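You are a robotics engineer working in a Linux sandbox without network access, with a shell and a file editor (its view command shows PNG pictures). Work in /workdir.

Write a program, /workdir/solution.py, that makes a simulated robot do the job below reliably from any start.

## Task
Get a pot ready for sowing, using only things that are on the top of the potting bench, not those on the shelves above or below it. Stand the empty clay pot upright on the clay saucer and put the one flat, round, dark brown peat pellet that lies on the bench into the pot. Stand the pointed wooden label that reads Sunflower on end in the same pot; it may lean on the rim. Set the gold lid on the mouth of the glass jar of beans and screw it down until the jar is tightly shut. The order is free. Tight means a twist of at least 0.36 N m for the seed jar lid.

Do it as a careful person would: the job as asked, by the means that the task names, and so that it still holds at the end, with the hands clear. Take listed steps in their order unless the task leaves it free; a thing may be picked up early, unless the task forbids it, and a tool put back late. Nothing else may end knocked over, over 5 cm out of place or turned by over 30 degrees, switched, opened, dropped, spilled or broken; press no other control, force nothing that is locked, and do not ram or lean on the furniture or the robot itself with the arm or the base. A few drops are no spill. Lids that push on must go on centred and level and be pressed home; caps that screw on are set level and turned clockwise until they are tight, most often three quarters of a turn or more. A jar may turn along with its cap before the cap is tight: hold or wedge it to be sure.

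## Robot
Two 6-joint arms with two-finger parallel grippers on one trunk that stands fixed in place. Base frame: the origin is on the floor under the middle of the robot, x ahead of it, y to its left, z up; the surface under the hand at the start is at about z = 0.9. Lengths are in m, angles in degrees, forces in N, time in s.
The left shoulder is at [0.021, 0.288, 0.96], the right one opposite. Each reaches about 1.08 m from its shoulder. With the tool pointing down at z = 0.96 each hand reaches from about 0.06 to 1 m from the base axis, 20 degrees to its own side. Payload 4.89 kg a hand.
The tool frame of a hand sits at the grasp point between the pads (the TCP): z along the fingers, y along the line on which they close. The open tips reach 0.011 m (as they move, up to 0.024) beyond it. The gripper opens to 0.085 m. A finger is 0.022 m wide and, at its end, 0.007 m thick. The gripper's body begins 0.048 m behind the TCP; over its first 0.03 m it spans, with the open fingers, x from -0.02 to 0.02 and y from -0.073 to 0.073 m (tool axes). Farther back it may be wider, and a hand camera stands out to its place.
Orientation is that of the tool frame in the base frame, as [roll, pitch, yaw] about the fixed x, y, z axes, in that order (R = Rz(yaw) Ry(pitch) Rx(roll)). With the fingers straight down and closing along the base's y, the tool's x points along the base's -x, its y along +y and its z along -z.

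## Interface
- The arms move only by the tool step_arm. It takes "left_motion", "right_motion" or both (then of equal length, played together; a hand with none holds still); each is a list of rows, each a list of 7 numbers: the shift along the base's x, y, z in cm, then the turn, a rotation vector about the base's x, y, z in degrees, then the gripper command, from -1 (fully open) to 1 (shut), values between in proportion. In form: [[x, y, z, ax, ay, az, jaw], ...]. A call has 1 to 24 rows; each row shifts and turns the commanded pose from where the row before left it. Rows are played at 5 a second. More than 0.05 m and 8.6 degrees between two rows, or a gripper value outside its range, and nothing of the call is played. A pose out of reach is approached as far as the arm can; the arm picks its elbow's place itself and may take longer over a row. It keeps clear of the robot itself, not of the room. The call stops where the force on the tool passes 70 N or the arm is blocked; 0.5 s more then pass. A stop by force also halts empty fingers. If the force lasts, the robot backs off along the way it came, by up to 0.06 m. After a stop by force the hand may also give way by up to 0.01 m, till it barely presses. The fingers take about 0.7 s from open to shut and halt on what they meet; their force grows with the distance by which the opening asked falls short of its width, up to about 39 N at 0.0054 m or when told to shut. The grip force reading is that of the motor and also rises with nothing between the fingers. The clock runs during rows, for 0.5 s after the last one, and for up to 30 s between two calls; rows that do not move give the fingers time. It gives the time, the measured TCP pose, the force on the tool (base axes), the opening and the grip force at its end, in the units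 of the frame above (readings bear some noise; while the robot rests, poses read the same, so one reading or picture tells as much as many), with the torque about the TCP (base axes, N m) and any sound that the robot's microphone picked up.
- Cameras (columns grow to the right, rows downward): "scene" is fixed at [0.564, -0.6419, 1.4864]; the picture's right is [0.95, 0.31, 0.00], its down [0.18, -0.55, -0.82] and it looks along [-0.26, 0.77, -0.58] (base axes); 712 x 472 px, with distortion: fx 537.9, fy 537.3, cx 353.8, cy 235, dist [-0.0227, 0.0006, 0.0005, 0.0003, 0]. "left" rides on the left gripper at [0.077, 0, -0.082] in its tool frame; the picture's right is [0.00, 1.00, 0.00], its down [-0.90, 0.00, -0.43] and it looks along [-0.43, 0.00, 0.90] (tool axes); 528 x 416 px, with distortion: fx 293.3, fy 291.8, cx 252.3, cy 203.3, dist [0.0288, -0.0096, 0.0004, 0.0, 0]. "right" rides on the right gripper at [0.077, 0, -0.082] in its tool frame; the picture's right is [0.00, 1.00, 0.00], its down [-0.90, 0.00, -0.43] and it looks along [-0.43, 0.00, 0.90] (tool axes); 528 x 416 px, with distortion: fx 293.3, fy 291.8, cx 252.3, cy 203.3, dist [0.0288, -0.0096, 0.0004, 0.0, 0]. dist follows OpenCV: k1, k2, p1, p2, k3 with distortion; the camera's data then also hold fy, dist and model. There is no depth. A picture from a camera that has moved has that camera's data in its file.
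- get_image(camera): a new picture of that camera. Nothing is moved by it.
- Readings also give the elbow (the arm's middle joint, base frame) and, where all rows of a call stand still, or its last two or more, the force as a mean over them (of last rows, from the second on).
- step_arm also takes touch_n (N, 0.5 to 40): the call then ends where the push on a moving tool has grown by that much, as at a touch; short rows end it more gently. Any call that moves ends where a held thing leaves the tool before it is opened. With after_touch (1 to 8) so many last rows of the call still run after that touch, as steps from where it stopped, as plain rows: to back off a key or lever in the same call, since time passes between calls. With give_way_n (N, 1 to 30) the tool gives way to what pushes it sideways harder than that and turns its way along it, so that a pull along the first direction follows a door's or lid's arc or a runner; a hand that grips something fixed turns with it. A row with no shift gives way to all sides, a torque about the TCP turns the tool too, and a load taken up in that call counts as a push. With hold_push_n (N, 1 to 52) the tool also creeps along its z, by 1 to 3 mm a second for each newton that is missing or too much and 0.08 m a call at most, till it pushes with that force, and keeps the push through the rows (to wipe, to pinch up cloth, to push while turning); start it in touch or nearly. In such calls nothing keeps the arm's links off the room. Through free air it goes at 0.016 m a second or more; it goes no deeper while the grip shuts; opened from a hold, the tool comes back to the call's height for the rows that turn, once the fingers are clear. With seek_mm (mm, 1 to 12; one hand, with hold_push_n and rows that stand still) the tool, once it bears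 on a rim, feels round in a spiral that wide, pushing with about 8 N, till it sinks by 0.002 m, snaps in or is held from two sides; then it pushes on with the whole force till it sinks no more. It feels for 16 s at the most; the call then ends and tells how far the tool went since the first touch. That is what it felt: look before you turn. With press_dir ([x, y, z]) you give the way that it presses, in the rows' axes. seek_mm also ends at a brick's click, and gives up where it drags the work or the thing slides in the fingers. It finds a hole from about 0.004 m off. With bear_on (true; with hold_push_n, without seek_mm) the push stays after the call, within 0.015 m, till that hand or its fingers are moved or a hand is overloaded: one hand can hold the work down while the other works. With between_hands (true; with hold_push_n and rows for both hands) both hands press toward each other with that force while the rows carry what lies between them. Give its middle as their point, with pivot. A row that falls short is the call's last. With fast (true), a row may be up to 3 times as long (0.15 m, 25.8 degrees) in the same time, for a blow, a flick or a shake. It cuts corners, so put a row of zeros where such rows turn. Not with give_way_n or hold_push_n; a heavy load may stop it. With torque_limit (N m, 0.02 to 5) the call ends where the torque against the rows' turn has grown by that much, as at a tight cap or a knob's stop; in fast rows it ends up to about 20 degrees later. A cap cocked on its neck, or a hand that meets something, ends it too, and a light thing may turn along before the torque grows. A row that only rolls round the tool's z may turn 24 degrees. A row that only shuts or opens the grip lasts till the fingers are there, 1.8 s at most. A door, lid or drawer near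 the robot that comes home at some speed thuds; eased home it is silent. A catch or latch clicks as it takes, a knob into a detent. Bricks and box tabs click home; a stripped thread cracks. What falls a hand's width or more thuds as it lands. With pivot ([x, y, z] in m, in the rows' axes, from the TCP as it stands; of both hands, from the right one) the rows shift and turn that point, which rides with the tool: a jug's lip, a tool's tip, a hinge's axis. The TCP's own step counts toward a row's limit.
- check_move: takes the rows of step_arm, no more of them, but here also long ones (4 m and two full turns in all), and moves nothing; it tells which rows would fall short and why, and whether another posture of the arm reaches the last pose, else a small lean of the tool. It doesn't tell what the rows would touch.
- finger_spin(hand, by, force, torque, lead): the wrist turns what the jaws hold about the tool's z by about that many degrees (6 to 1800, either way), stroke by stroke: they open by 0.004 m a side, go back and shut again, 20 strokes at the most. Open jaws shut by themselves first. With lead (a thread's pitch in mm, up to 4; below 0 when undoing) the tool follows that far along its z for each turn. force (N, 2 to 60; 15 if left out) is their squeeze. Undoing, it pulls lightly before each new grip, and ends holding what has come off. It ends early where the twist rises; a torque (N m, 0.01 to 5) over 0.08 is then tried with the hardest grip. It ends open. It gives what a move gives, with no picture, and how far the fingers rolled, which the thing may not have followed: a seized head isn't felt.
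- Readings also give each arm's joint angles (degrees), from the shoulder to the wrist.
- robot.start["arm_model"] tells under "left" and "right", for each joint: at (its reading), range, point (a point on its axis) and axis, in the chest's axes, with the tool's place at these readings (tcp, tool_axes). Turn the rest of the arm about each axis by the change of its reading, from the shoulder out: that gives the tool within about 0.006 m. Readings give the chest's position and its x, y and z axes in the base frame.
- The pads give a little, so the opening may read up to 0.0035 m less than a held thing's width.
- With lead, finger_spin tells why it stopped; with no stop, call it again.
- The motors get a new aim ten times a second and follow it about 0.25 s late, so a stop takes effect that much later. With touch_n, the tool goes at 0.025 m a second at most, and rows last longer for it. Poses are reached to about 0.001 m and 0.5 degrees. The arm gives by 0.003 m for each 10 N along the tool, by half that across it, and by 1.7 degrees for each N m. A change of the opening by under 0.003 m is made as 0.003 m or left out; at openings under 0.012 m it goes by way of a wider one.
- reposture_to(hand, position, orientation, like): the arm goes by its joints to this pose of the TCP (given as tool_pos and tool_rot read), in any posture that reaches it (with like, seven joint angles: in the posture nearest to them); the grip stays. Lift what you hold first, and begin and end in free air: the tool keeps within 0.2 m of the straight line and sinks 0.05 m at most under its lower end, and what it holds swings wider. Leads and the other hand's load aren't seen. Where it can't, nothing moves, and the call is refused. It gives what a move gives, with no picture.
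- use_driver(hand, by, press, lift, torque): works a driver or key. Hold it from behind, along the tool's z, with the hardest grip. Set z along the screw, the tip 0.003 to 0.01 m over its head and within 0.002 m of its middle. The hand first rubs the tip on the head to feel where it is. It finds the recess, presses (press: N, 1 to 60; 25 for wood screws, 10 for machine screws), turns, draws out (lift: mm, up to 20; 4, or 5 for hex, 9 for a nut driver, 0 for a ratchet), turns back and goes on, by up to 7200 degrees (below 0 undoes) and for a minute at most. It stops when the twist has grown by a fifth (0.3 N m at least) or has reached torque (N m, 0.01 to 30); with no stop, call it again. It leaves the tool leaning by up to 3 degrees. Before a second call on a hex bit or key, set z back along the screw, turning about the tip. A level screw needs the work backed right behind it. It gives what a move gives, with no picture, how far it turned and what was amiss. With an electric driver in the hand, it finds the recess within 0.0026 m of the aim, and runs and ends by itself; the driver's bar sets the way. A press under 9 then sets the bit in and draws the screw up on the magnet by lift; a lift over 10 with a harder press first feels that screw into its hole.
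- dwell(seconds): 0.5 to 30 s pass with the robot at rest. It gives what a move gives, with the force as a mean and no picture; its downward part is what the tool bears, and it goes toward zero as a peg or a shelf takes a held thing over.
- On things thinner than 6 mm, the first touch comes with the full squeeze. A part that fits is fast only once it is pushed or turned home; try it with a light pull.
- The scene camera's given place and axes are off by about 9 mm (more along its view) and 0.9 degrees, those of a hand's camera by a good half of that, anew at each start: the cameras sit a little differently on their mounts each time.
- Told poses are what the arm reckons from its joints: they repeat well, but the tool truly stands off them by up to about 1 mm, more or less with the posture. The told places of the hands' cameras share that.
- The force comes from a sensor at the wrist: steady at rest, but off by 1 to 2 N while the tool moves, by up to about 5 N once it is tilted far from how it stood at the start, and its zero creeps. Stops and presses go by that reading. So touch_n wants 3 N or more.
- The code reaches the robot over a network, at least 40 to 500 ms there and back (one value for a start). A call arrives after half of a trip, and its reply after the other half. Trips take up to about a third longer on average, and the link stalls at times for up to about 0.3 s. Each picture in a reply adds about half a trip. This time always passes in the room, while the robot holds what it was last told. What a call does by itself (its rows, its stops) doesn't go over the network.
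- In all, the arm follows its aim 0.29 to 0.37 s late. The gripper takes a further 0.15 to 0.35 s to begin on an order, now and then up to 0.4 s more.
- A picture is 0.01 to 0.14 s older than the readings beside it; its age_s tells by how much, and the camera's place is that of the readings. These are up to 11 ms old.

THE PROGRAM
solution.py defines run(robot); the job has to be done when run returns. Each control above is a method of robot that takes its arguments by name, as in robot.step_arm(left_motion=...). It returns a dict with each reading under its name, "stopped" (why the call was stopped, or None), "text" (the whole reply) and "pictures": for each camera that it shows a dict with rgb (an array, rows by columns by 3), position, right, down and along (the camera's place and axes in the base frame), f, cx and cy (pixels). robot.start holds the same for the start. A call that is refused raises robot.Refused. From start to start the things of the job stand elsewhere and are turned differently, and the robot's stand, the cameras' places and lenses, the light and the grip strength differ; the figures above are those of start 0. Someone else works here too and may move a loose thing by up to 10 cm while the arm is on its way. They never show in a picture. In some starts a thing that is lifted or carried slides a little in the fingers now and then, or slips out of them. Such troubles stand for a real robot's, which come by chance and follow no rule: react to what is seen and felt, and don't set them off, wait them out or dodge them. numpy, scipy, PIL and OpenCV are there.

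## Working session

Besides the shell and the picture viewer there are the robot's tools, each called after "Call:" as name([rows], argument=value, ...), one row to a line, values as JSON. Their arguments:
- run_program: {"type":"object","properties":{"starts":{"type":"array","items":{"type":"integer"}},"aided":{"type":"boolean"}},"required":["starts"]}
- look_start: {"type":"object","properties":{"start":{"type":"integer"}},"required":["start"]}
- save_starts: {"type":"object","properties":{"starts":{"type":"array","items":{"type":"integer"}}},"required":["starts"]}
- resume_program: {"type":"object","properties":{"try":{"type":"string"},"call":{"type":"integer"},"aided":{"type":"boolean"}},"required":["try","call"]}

Start 0 reads:
t: 0.0
left_tool_pos: [0.4435, 0.168, 1.2189]
left_tool_rot: [-180.0, 0.0, 180.0]
left_contact_force: [0.0, 0.0, 0.0]
left_ft_torque: [0.0, 0.0, 0.0]
left_grip_width: 0.0851
left_finger_force: 0.0
left_joint angles: [16.3, -6.1, 0.0, 84.6, 78.5, 90.0, 16.3]
left_elbow: [0.0151, 0.4261, 1.3828]
right_tool_pos: [0.3491, -0.1689, 1.2814]
right_tool_rot: [179.9, 0.0, 180.0]
right_contact_force: [0.0, 0.0, 0.0]
right_ft_torque: [0.0, 0.0, 0.0]
right_grip_width: 0.0851
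right_finger_force: 0.1
right_joint angles: [20.4, -14.1, 0.0, 81.4, 67.4, 89.9, 20.4]
right_elbow: [-0.0389, -0.449, 1.3719]
chest position: [-0.0002, -0.0001, 0.9601]
chest axes: [[1.0, 0.0, 0.0], [0.0, 1.0, 0.0], [0.0, 0.0, 1.0]]
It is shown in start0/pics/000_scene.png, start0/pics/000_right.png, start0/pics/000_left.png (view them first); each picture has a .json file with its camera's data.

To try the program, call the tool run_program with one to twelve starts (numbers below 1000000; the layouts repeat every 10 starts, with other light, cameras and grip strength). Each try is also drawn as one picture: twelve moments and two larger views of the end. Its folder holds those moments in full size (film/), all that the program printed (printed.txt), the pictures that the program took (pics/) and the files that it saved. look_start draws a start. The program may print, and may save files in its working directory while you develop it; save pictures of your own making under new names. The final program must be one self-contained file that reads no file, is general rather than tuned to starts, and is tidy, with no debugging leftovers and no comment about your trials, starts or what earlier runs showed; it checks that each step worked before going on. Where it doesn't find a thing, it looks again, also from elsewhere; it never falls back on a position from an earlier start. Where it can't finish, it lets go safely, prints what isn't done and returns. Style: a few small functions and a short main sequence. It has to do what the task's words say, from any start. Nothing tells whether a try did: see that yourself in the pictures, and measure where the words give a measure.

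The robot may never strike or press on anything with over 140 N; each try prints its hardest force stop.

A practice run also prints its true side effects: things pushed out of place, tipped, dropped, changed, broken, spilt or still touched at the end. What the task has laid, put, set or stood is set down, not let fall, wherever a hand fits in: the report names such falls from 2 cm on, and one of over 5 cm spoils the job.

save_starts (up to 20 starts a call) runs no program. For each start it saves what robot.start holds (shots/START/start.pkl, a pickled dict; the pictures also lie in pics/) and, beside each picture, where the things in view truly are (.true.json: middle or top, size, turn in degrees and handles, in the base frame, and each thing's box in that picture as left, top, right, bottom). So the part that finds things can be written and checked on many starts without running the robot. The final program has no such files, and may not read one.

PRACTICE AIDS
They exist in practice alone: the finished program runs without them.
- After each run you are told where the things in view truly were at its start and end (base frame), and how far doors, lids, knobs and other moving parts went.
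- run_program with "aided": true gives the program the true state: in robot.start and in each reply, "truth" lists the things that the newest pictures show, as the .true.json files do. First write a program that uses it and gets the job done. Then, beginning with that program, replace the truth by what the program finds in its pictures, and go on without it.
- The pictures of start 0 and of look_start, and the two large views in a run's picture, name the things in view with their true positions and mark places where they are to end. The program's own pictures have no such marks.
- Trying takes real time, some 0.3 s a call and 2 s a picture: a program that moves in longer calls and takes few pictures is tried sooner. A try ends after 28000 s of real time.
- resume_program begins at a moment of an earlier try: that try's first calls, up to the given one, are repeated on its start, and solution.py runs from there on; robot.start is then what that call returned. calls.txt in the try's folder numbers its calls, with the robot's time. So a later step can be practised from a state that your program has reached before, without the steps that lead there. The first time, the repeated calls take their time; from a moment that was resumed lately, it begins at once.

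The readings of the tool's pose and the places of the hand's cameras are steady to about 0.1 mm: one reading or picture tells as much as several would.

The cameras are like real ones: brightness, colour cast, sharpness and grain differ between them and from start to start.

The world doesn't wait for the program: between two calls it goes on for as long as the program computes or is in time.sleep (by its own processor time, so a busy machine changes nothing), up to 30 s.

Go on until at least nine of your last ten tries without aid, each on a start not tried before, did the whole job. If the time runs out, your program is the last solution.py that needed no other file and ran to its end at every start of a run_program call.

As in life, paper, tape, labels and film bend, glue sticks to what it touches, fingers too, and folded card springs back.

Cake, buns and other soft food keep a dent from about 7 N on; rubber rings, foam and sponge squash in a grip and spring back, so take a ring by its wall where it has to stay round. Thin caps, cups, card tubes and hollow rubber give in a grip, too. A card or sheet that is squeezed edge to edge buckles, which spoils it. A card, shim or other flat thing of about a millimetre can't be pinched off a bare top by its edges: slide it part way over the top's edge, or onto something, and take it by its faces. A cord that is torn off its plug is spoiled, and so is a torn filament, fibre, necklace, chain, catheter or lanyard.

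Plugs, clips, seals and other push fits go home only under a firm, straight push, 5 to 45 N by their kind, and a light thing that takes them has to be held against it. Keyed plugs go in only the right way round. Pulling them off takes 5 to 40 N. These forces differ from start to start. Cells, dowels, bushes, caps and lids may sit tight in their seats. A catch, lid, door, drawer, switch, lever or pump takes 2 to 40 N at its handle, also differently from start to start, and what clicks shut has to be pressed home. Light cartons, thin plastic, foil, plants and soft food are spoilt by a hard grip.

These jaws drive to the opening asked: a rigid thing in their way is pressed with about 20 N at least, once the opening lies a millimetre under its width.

```bash
cd /workdir; ls -laR . | head -50; cat start0/pics/*.json; nproc; free -g; python3 -c "import cv2, scipy, numpy; print(cv2.__version__, scipy.__version__, numpy.__version__)"; pip list 2>/dev/null
```

```text
.:
total 16
drwxr-xr-x  4 agent agent 4096 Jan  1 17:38 .
drwxr-xr-x 22 root  root  4096 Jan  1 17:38 ..
drwxr-xr-x  2 agent agent 4096 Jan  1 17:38 pics
drwxr-xr-x  3 agent agent 4096 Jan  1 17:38 start0

./pics:
total 8
drwxr-xr-x 2 agent agent 4096 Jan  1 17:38 .
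drwxr-xr-x 4 agent agent 4096 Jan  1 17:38 ..

./start0:
total 12
drwxr-xr-x 3 agent agent 4096 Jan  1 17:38 .
drwxr-xr-x 4 agent agent 4096 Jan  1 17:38 ..
drwxr-xr-x 2 agent agent 4096 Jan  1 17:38 pics

./start0/pics:
total 964
drwxr-xr-x 2 agent agent   4096 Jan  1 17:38 .
drwxr-xr-x 3 agent agent   4096 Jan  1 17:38 ..
-rw-r--r-- 1 agent agent    266 Jan  1  1970 000_left.json
-rw-r--r-- 1 agent agent 248165 Jan  1  1970 000_left.png
-rw-r--r-- 1 agent agent    271 Jan  1  1970 000_right.json
-rw-r--r-- 1 agent agent 278822 Jan  1  1970 000_right.png
-rw-r--r-- 1 agent agent    274 Jan  1  1970 000_scene.json
-rw-r--r-- 1 agent agent 432362 Jan  1  1970 000_scene.png
{"position": [0.366, 0.1678, 1.3005], "right": [0.0002, 1.0, -0.001], "down": [0.903, 0.0004, 0.4295], "along": [0.4295, -0.001, -0.903], "f": 293.3, "cx": 252.3, "cy": 203.3, "fy": 291.8, "dist": [0.0288, -0.0096, 0.0004, 0.0, 0], "model": "radial", "age_s": 0.026}{"position": [0.2725, -0.1686, 1.3612], "right": [0.0005, 1.0, 0.0008], "down": [0.9028, -0.0009, 0.4299], "along": [0.4299, 0.0005, -0.9028], "f": 293.3, "cx": 252.3, "cy": 203.3, "fy": 291.8, "dist": [0.0288, -0.0096, 0.0004, 0.0, 0], "model": "radial", "age_s": 0.041}{"position": [0.564, -0.6419, 1.4864], "right": [0.9495, 0.3138, 0.0], "down": [0.1815, -0.5491, -0.8158], "along": [-0.256, 0.7746, -0.5783], "f": 537.9, "cx": 353.8, "cy": 235.0, "fy": 537.3, "dist": [-0.0227, 0.0006, 0.0005, 0.0003, 0], "model": "radial", "age_s": 0.024}2
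               total        used        free      shared  buff/cache   available
Mem:               3           0           3           0           0           3
Swap:              0           0           0
4.12.0 1.16.1 2.3.5
```

View /workdir/start0/pics/000_scene.png

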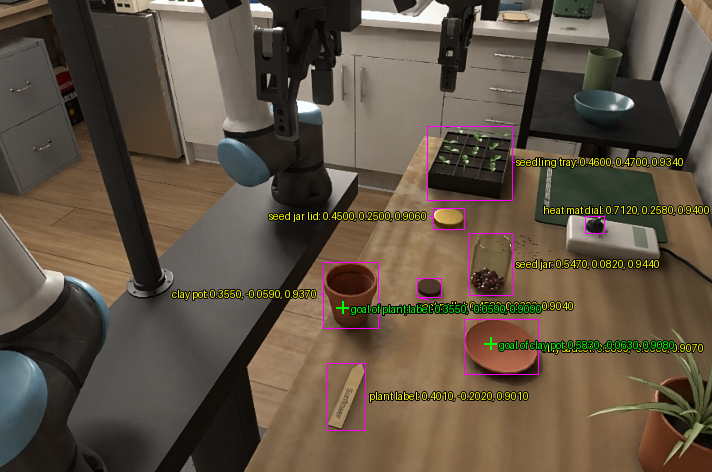

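View /workdir/start0/pics/000_left.png

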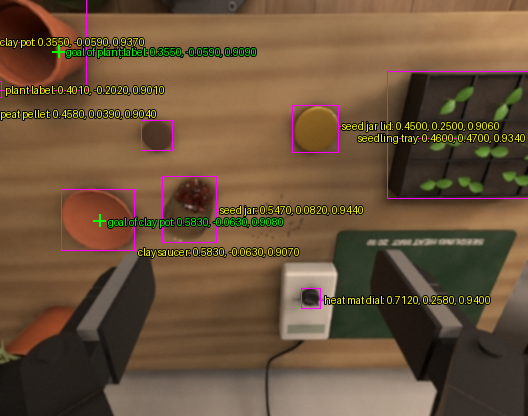

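View /workdir/start0/pics/000_right.png

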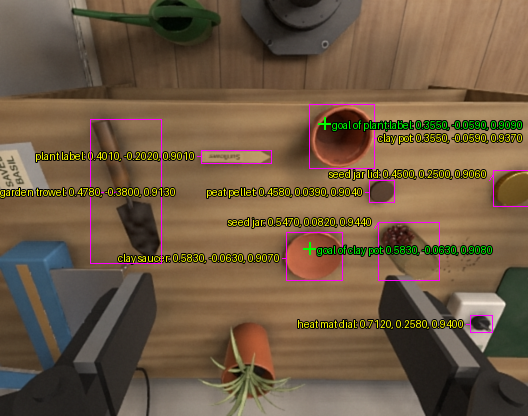

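Call:
save_starts(starts=[0,1,2,3,4,5,6,7,8,9,10,11,12,13,14,15,16,17,18,19])

```text
shots/0: start.pkl, pics/000_scene.true.json, pics/000_right.true.json, pics/000_left.true.json
shots/1: start.pkl, pics/000_scene.true.json, pics/000_right.true.json, pics/000_left.true.json
shots/2: start.pkl, pics/000_scene.true.json, pics/000_right.true.json, pics/000_left.true.json
shots/3: start.pkl, pics/000_scene.true.json, pics/000_right.true.json, pics/000_left.true.json
shots/4: start.pkl, pics/000_scene.true.json, pics/000_right.true.json, pics/000_left.true.json
shots/5: start.pkl, pics/000_scene.true.json, pics/000_right.true.json, pics/000_left.true.json
shots/6: start.pkl, pics/000_scene.true.json, pics/000_right.true.json, pics/000_left.true.json
shots/7: start.pkl, pics/000_scene.true.json, pics/000_right.true.json, pics/000_left.true.json
shots/8: start.pkl, pics/000_scene.true.json, pics/000_right.true.json, pics/000_left.true.json
shots/9: start.pkl, pics/000_scene.true.json, pics/000_right.true.json, pics/000_left.true.json
shots/10: start.pkl, pics/000_scene.true.json, pics/000_right.true.json, pics/000_left.true.json
shots/11: start.pkl, pics/000_scene.true.json, pics/000_right.true.json, pics/000_left.true.json
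shots/12: start.pkl, pics/000_scene.true.json, pics/000_right.true.json, pics/000_left.true.json
shots/13: start.pkl, pics/000_scene.true.json, pics/000_right.true.json, pics/000_left.true.json
shots/14: start.pkl, pics/000_scene.true.json, pics/000_right.true.json, pics/000_left.true.json
shots/15: start.pkl, pics/000_scene.true.json, pics/000_right.true.json, pics/000_left.true.json
shots/16: start.pkl, pics/000_scene.true.json, pics/000_right.true.json, pics/000_left.true.json
shots/17: start.pkl, pics/000_scene.true.json, pics/000_right.true.json, pics/000_left.true.json
shots/18: start.pkl, pics/000_scene.true.json, pics/000_right.true.json, pics/000_left.true.json
shots/19: start.pkl, pics/000_scene.true.json, pics/000_right.true.json, pics/000_left.true.json
```

```bash
cd /workdir; ls -la shots/0 shots/0/pics; cat shots/0/pics/000_scene.true.json; echo; cat shots/0/pics/000_right.true.json; python3 -c "
import pickle
s=pickle.load(open('shots/0/start.pkl','rb'))
for k,v in s.items():
    if k=='pictures':
        for c,p in v.items(): print(c,{a:(b if a!='rgb' else b.shape) for a,b in p.items()})
    else: print(k,repr(v))
"
```

```text
shots/0:
total 2292
drwxr-xr-x  3 agent agent    4096 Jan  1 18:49 .
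drwxr-xr-x 22 agent agent    4096 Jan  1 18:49 ..
drwxr-xr-x  2 agent agent    4096 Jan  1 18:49 pics
-rw-r--r--  1 agent agent 2331060 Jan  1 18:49 start.pkl

shots/0/pics:
total 960
drwxr-xr-x 2 agent agent   4096 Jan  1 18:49 .
drwxr-xr-x 3 agent agent   4096 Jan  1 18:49 ..
-rw-r--r-- 1 agent agent    266 Jan  1  1970 000_left.json
-rw-r--r-- 1 agent agent 239541 Jan  1  1970 000_left.png
-rw-r--r-- 1 agent agent   1595 Jan  1  1970 000_left.true.json
-rw-r--r-- 1 agent agent    271 Jan  1  1970 000_right.json
-rw-r--r-- 1 agent agent 273498 Jan  1  1970 000_right.png
-rw-r--r-- 1 agent agent   1603 Jan  1  1970 000_right.true.json
-rw-r--r-- 1 agent agent    274 Jan  1  1970 000_scene.json
-rw-r--r-- 1 agent agent 433962 Jan  1  1970 000_scene.png
-rw-r--r-- 1 agent agent   1604 Jan  1  1970 000_scene.true.json
{"time_s": 0.0, "things": [{"name": "clay pot", "centre": [0.355, -0.059, 0.937], "size": [0.08, 0.069, 0.074], "yaw": -105.0, "tilt": 0, "foot_top_z": [0.9, 0.974], "box": [323, 262, 378, 328]}, {"name": "clay saucer", "centre": [0.583, -0.063, 0.907], "size": [0.104, 0.104, 0.014], "yaw": 156.0, "tilt": 0, "foot_top_z": [0.9, 0.914], "box": [464, 319, 538, 374]}, {"name": "peat pellet", "centre": [0.458, 0.039, 0.904], "size": [0.04, 0.04, 0.009], "yaw": -153.0, "tilt": 0, "foot_top_z": [0.9, 0.909], "box": [417, 278, 441, 297]}, {"name": "plant label", "centre": [0.401, -0.202, 0.901], "size": [0.11, 0.018, 0.003], "yaw": -90.0, "tilt": 0, "foot_top_z": [0.9, 0.903], "box": [327, 363, 365, 430]}, {"name": "seed jar", "centre": [0.547, 0.082, 0.944], "size": [0.06, 0.06, 0.088], "yaw": -62.0, "tilt": 0, "foot_top_z": [0.9, 0.988], "box": [469, 233, 512, 295]}, {"name": "seed jar lid", "centre": [0.45, 0.25, 0.906], "size": [0.058, 0.058, 0.012], "yaw": -180.0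, "tilt": 0, "foot_top_z": [0.9, 0.912], "box": [433, 208, 464, 229]}, {"name": "heat mat dial", "centre": [0.712, 0.258, 0.94], "handles": [[0.712, 0.258, 0.944]], "moves": "turns", "axis": [0.0, 0.0, -1.0], "pivot": [0.712, 0.258, 0.932], "now": -60.0, "shut_open": [-60.0, 60.0], "box": [585, 216, 604, 233]}, {"name": "seedling tray", "centre": [0.46, 0.47, 0.934], "size": [0.154, 0.214, 0.069], "yaw": -180.0, "tilt": 0, "foot_top_z": [0.9, 0.969], "box": [427, 126, 512, 200]}, {"name": "garden trowel", "centre": [0.478, -0.38, 0.913], "size": [0.265, 0.06, 0.026], "yaw": -172.0, "tilt": 0, "foot_top_z": [0.9, 0.926]}]}
{"time_s": 0.0, "things": [{"name": "clay pot", "centre": [0.355, -0.059, 0.937], "size": [0.08, 0.069, 0.074], "yaw": -105.0, "tilt": 0, "foot_top_z": [0.9, 0.974], "box": [309, 104, 374, 168]}, {"name": "clay saucer", "centre": [0.583, -0.063, 0.907], "size": [0.104, 0.104, 0.014], "yaw": 156.0, "tilt": 0, "foot_top_z": [0.9, 0.914], "box": [286, 232, 342, 280]}, {"name": "peat pellet", "centre": [0.458, 0.039, 0.904], "size": [0.04, 0.04, 0.009], "yaw": -153.0, "tilt": 0, "foot_top_z": [0.9, 0.909], "box": [369, 180, 394, 202]}, {"name": "plant label", "centre": [0.401, -0.202, 0.901], "size": [0.11, 0.018, 0.003], "yaw": -90.0, "tilt": 0, "foot_top_z": [0.9, 0.903], "box": [201, 150, 271, 163]}, {"name": "seed jar", "centre": [0.547, 0.082, 0.944], "size": [0.06, 0.06, 0.088], "yaw": -62.0, "tilt": 0, "foot_top_z": [0.9, 0.988], "box": [378, 222, 439, 280]}, {"name": "seed jar lid", "centre": [0.45, 0.25, 0.906], "size": [0.058, 0.058, 0.012], "yaw": -180.0, "tilt": 0, "foot_top_z": [0.9, 0.912], "box": [493, 170, 530, 206]}, {"name": "heat mat dial", "centre": [0.712, 0.258, 0.94], "handles": [[0.712, 0.258, 0.944]], "moves": "turns", "axis": [0.0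, 0.0, -1.0], "pivot": [0.712, 0.258, 0.932], "now": -60.0, "shut_open": [-60.0, 60.0], "box": [470, 315, 492, 332]}, {"name": "seedling tray", "centre": [0.46, 0.47, 0.934], "size": [0.154, 0.214, 0.069], "yaw": -180.0, "tilt": 0, "foot_top_z": [0.9, 0.969]}, {"name": "garden trowel", "centre": [0.478, -0.38, 0.913], "size": [0.265, 0.06, 0.026], "yaw": -172.0, "tilt": 0, "foot_top_z": [0.9, 0.926], "box": [90, 119, 161, 263]}]}stopped None
text 't: 0.0\nleft_tool_pos: [0.4435, 0.168, 1.2189]\nleft_tool_rot: [-180.0, 0.0, 180.0]\nleft_contact_force: [0.0, 0.0, 0.0]\nleft_ft_torque: [0.0, 0.0, 0.0]\nleft_grip_width: 0.0851\nleft_finger_force: 0.0\nleft_joint angles: [16.3, -6.1, 0.0, 84.6, 78.5, 90.0, 16.3]\nleft_elbow: [0.0151, 0.4261, 1.3828]\nright_tool_pos: [0.3491, -0.1689, 1.2814]\nright_tool_rot: [179.9, 0.0, 180.0]\nright_contact_force: [0.0, 0.0, 0.0]\nright_ft_torque: [0.0, 0.0, 0.0]\nright_grip_width: 0.0851\nright_finger_force: 0.1\nright_joint angles: [20.4, -14.1, 0.0, 81.4, 67.4, 89.9, 20.4]\nright_elbow: [-0.0389, -0.449, 1.3719]\nchest position: [-0.0002, -0.0001, 0.9601]\nchest axes: [[1.0, 0.0, 0.0], [0.0, 1.0, 0.0], [0.0, 0.0, 1.0]]'
t 0.0
left_tool_pos [0.4435, 0.168, 1.2189]
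left_tool_rot [-180.0, 0.0, 180.0]
left_contact_force [0.0, 0.0, 0.0]
left_ft_torque [0.0, 0.0, 0.0]
left_grip_width 0.0851
left_finger_force 0.0
left_joint angles [16.3, -6.1, 0.0, 84.6, 78.5, 90.0, 16.3]
left_elbow [0.0151, 0.4261, 1.3828]
right_tool_pos [0.3491, -0.1689, 1.2814]
right_tool_rot [179.9, 0.0, 180.0]
right_contact_force [0.0, 0.0, 0.0]
right_ft_torque [0.0, 0.0, 0.0]
right_grip_width 0.0851
right_finger_force 0.1
right_joint angles [20.4, -14.1, 0.0, 81.4, 67.4, 89.9, 20.4]
right_elbow [-0.0389, -0.449, 1.3719]
chest position [-0.0002, -0.0001, 0.9601]
chest axes [[1.0, 0.0, 0.0], [0.0, 1.0, 0.0], [0.0, 0.0, 1.0]]
scene {'position': array([ 0.564 , -0.6419,  1.4864]), 'right': array([0.9495, 0.3138, 0.    ]), 'down': array([ 0.1815, -0.5491, -0.8158]), 'along': array([-0.256 ,  0.7746, -0.5783]), 'f': 537.9, 'cx': 353.8, 'cy': 235.0, 'fy': 537.3, 'dist': array([-0.0227,  0.0006,  0.0005,  0.0003,  0.    ]), 'model': 'radial', 'age_s': 0.024, 'rgb': (472, 712, 3)}
right {'position': array([ 0.2725, -0.1686,  1.3612]), 'right': array([5.e-04, 1.e+00, 8.e-04]), 'down': array([ 9.028e-01, -9.000e-04,  4.299e-01]), 'along': array([ 4.299e-01,  5.000e-04, -9.028e-01]), 'f': 293.3, 'cx': 252.3, 'cy': 203.3, 'fy': 291.8, 'dist': array([ 0.0288, -0.0096,  0.0004,  0.    ,  0.    ]), 'model': 'radial', 'age_s': 0.041, 'rgb': (416, 528, 3)}
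left {'position': array([0.366 , 0.1678, 1.3005]), 'right': array([ 2.e-04,  1.e+00, -1.e-03]), 'down': array([9.030e-01, 4.000e-04, 4.295e-01]), 'along': array([ 0.4295, -0.001 , -0.903 ]), 'f': 293.3, 'cx': 252.3, 'cy': 203.3, 'fy': 291.8, 'dist': array([ 0.0288, -0.0096,  0.0004,  0.    ,  0.    ]), 'model': 'radial', 'age_s': 0.026, 'rgb': (416, 528, 3)}
arm_model {'left': {'at': [16.31, -6.13, 0.0, 84.6, 78.47, 90.0, 16.32], 'range': [[-170.0, 170.0], [-95.0, 112.0], [0.0, 0.0], [2.0, 164.0], [-66.0, 273.0], [-170.0, 170.0], [-175.0, 175.0]], 'point': [[0.06, 0.42, 0.0], [0.0213, 0.2876, 0.0], [0.0213, 0.2876, 0.0], [0.0145, 0.426, 0.4226], [0.3832, 0.3182, 0.5009], [0.3475, 0.1963, 0.5009], [0.4435, 0.1682, 0.4009]], 'axis': [[0.0, 0.0, -1.0], [0.2808, 0.9598, 0.0], [0.0, 0.0, 0.0], [0.2808, 0.9598, 0.0], [-0.2808, -0.9598, 0.0], [0.9598, -0.2808, -0.0001], [0.0001, 0.0, 1.0]], 'slides': [False, False, False, False, False, False, False], 'tcp': [0.4434, 0.1682, 0.2588], 'tool_axes': [[-1.0, -0.0001, 0.0001], [-0.0001, 1.0, 0.0], [-0.0001, 0.0, -1.0]]}, 'right': {'at': [20.41, -14.07, 0.0, 81.39, 67.37, 89.9, 20.4], 'range': [[-170.0, 170.0], [-95.0, 112.0], [0.0, 0.0], [2.0, 164.0], [-66.0, 273.0], [-170.0, 170.0], [-175.0, 175.0]], 'point': [[0.06, -0.42, 0.0], [0.0119, -0.2907, 0.0], [0.0119, -0.2907, 0.0], [-0.0393, -0.4495, 0.4123], [0.2997, -0.3233, 0.5634], [0.2554, -0.2043, 0.5634], [0.3492, -0.1693, 0.4635]], 'axis': [[0.0, 0.0, 1.0], [-0.3487, 0.9372, 0.0], [0.0, 0.0, 0.0], [-0.3487, 0.9372, 0.0], [0.3487, -0.9372, 0.0], [-0.9372, -0.3487, -0.0008], [0.0001, 0.0019, -1.0]], 'slides': [False, False, False, False, False, False, False], 'tcp': [0.3492, -0.169, 0.3214], 'tool_axes': [[-1.0, -0.0001, -0.0001], [-0.0001, 1.0, 0.0019], [0.0001, 0.0019, -1.0]]}}
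```

```bash
cd /workdir; mkdir -p view; cat > mont.py <<'E'
import pickle,cv2,numpy as np,sys
def load(i): return pickle.load(open(f'shots/{i}/start.pkl','rb'))
for name,ids in (('a',range(0,4)),('b',range(4,8)),('c',range(8,12))):
    ims=[load(i)['pictures']['scene']['rgb'] for i in ids]
    m=np.vstack([np.hstack(ims[:2]),np.hstack(ims[2:])])
    cv2.imwrite(f'view/scene_{name}.png',m[:,:,::-1])
E
python3 mont.py
```

```text
(no output)
```

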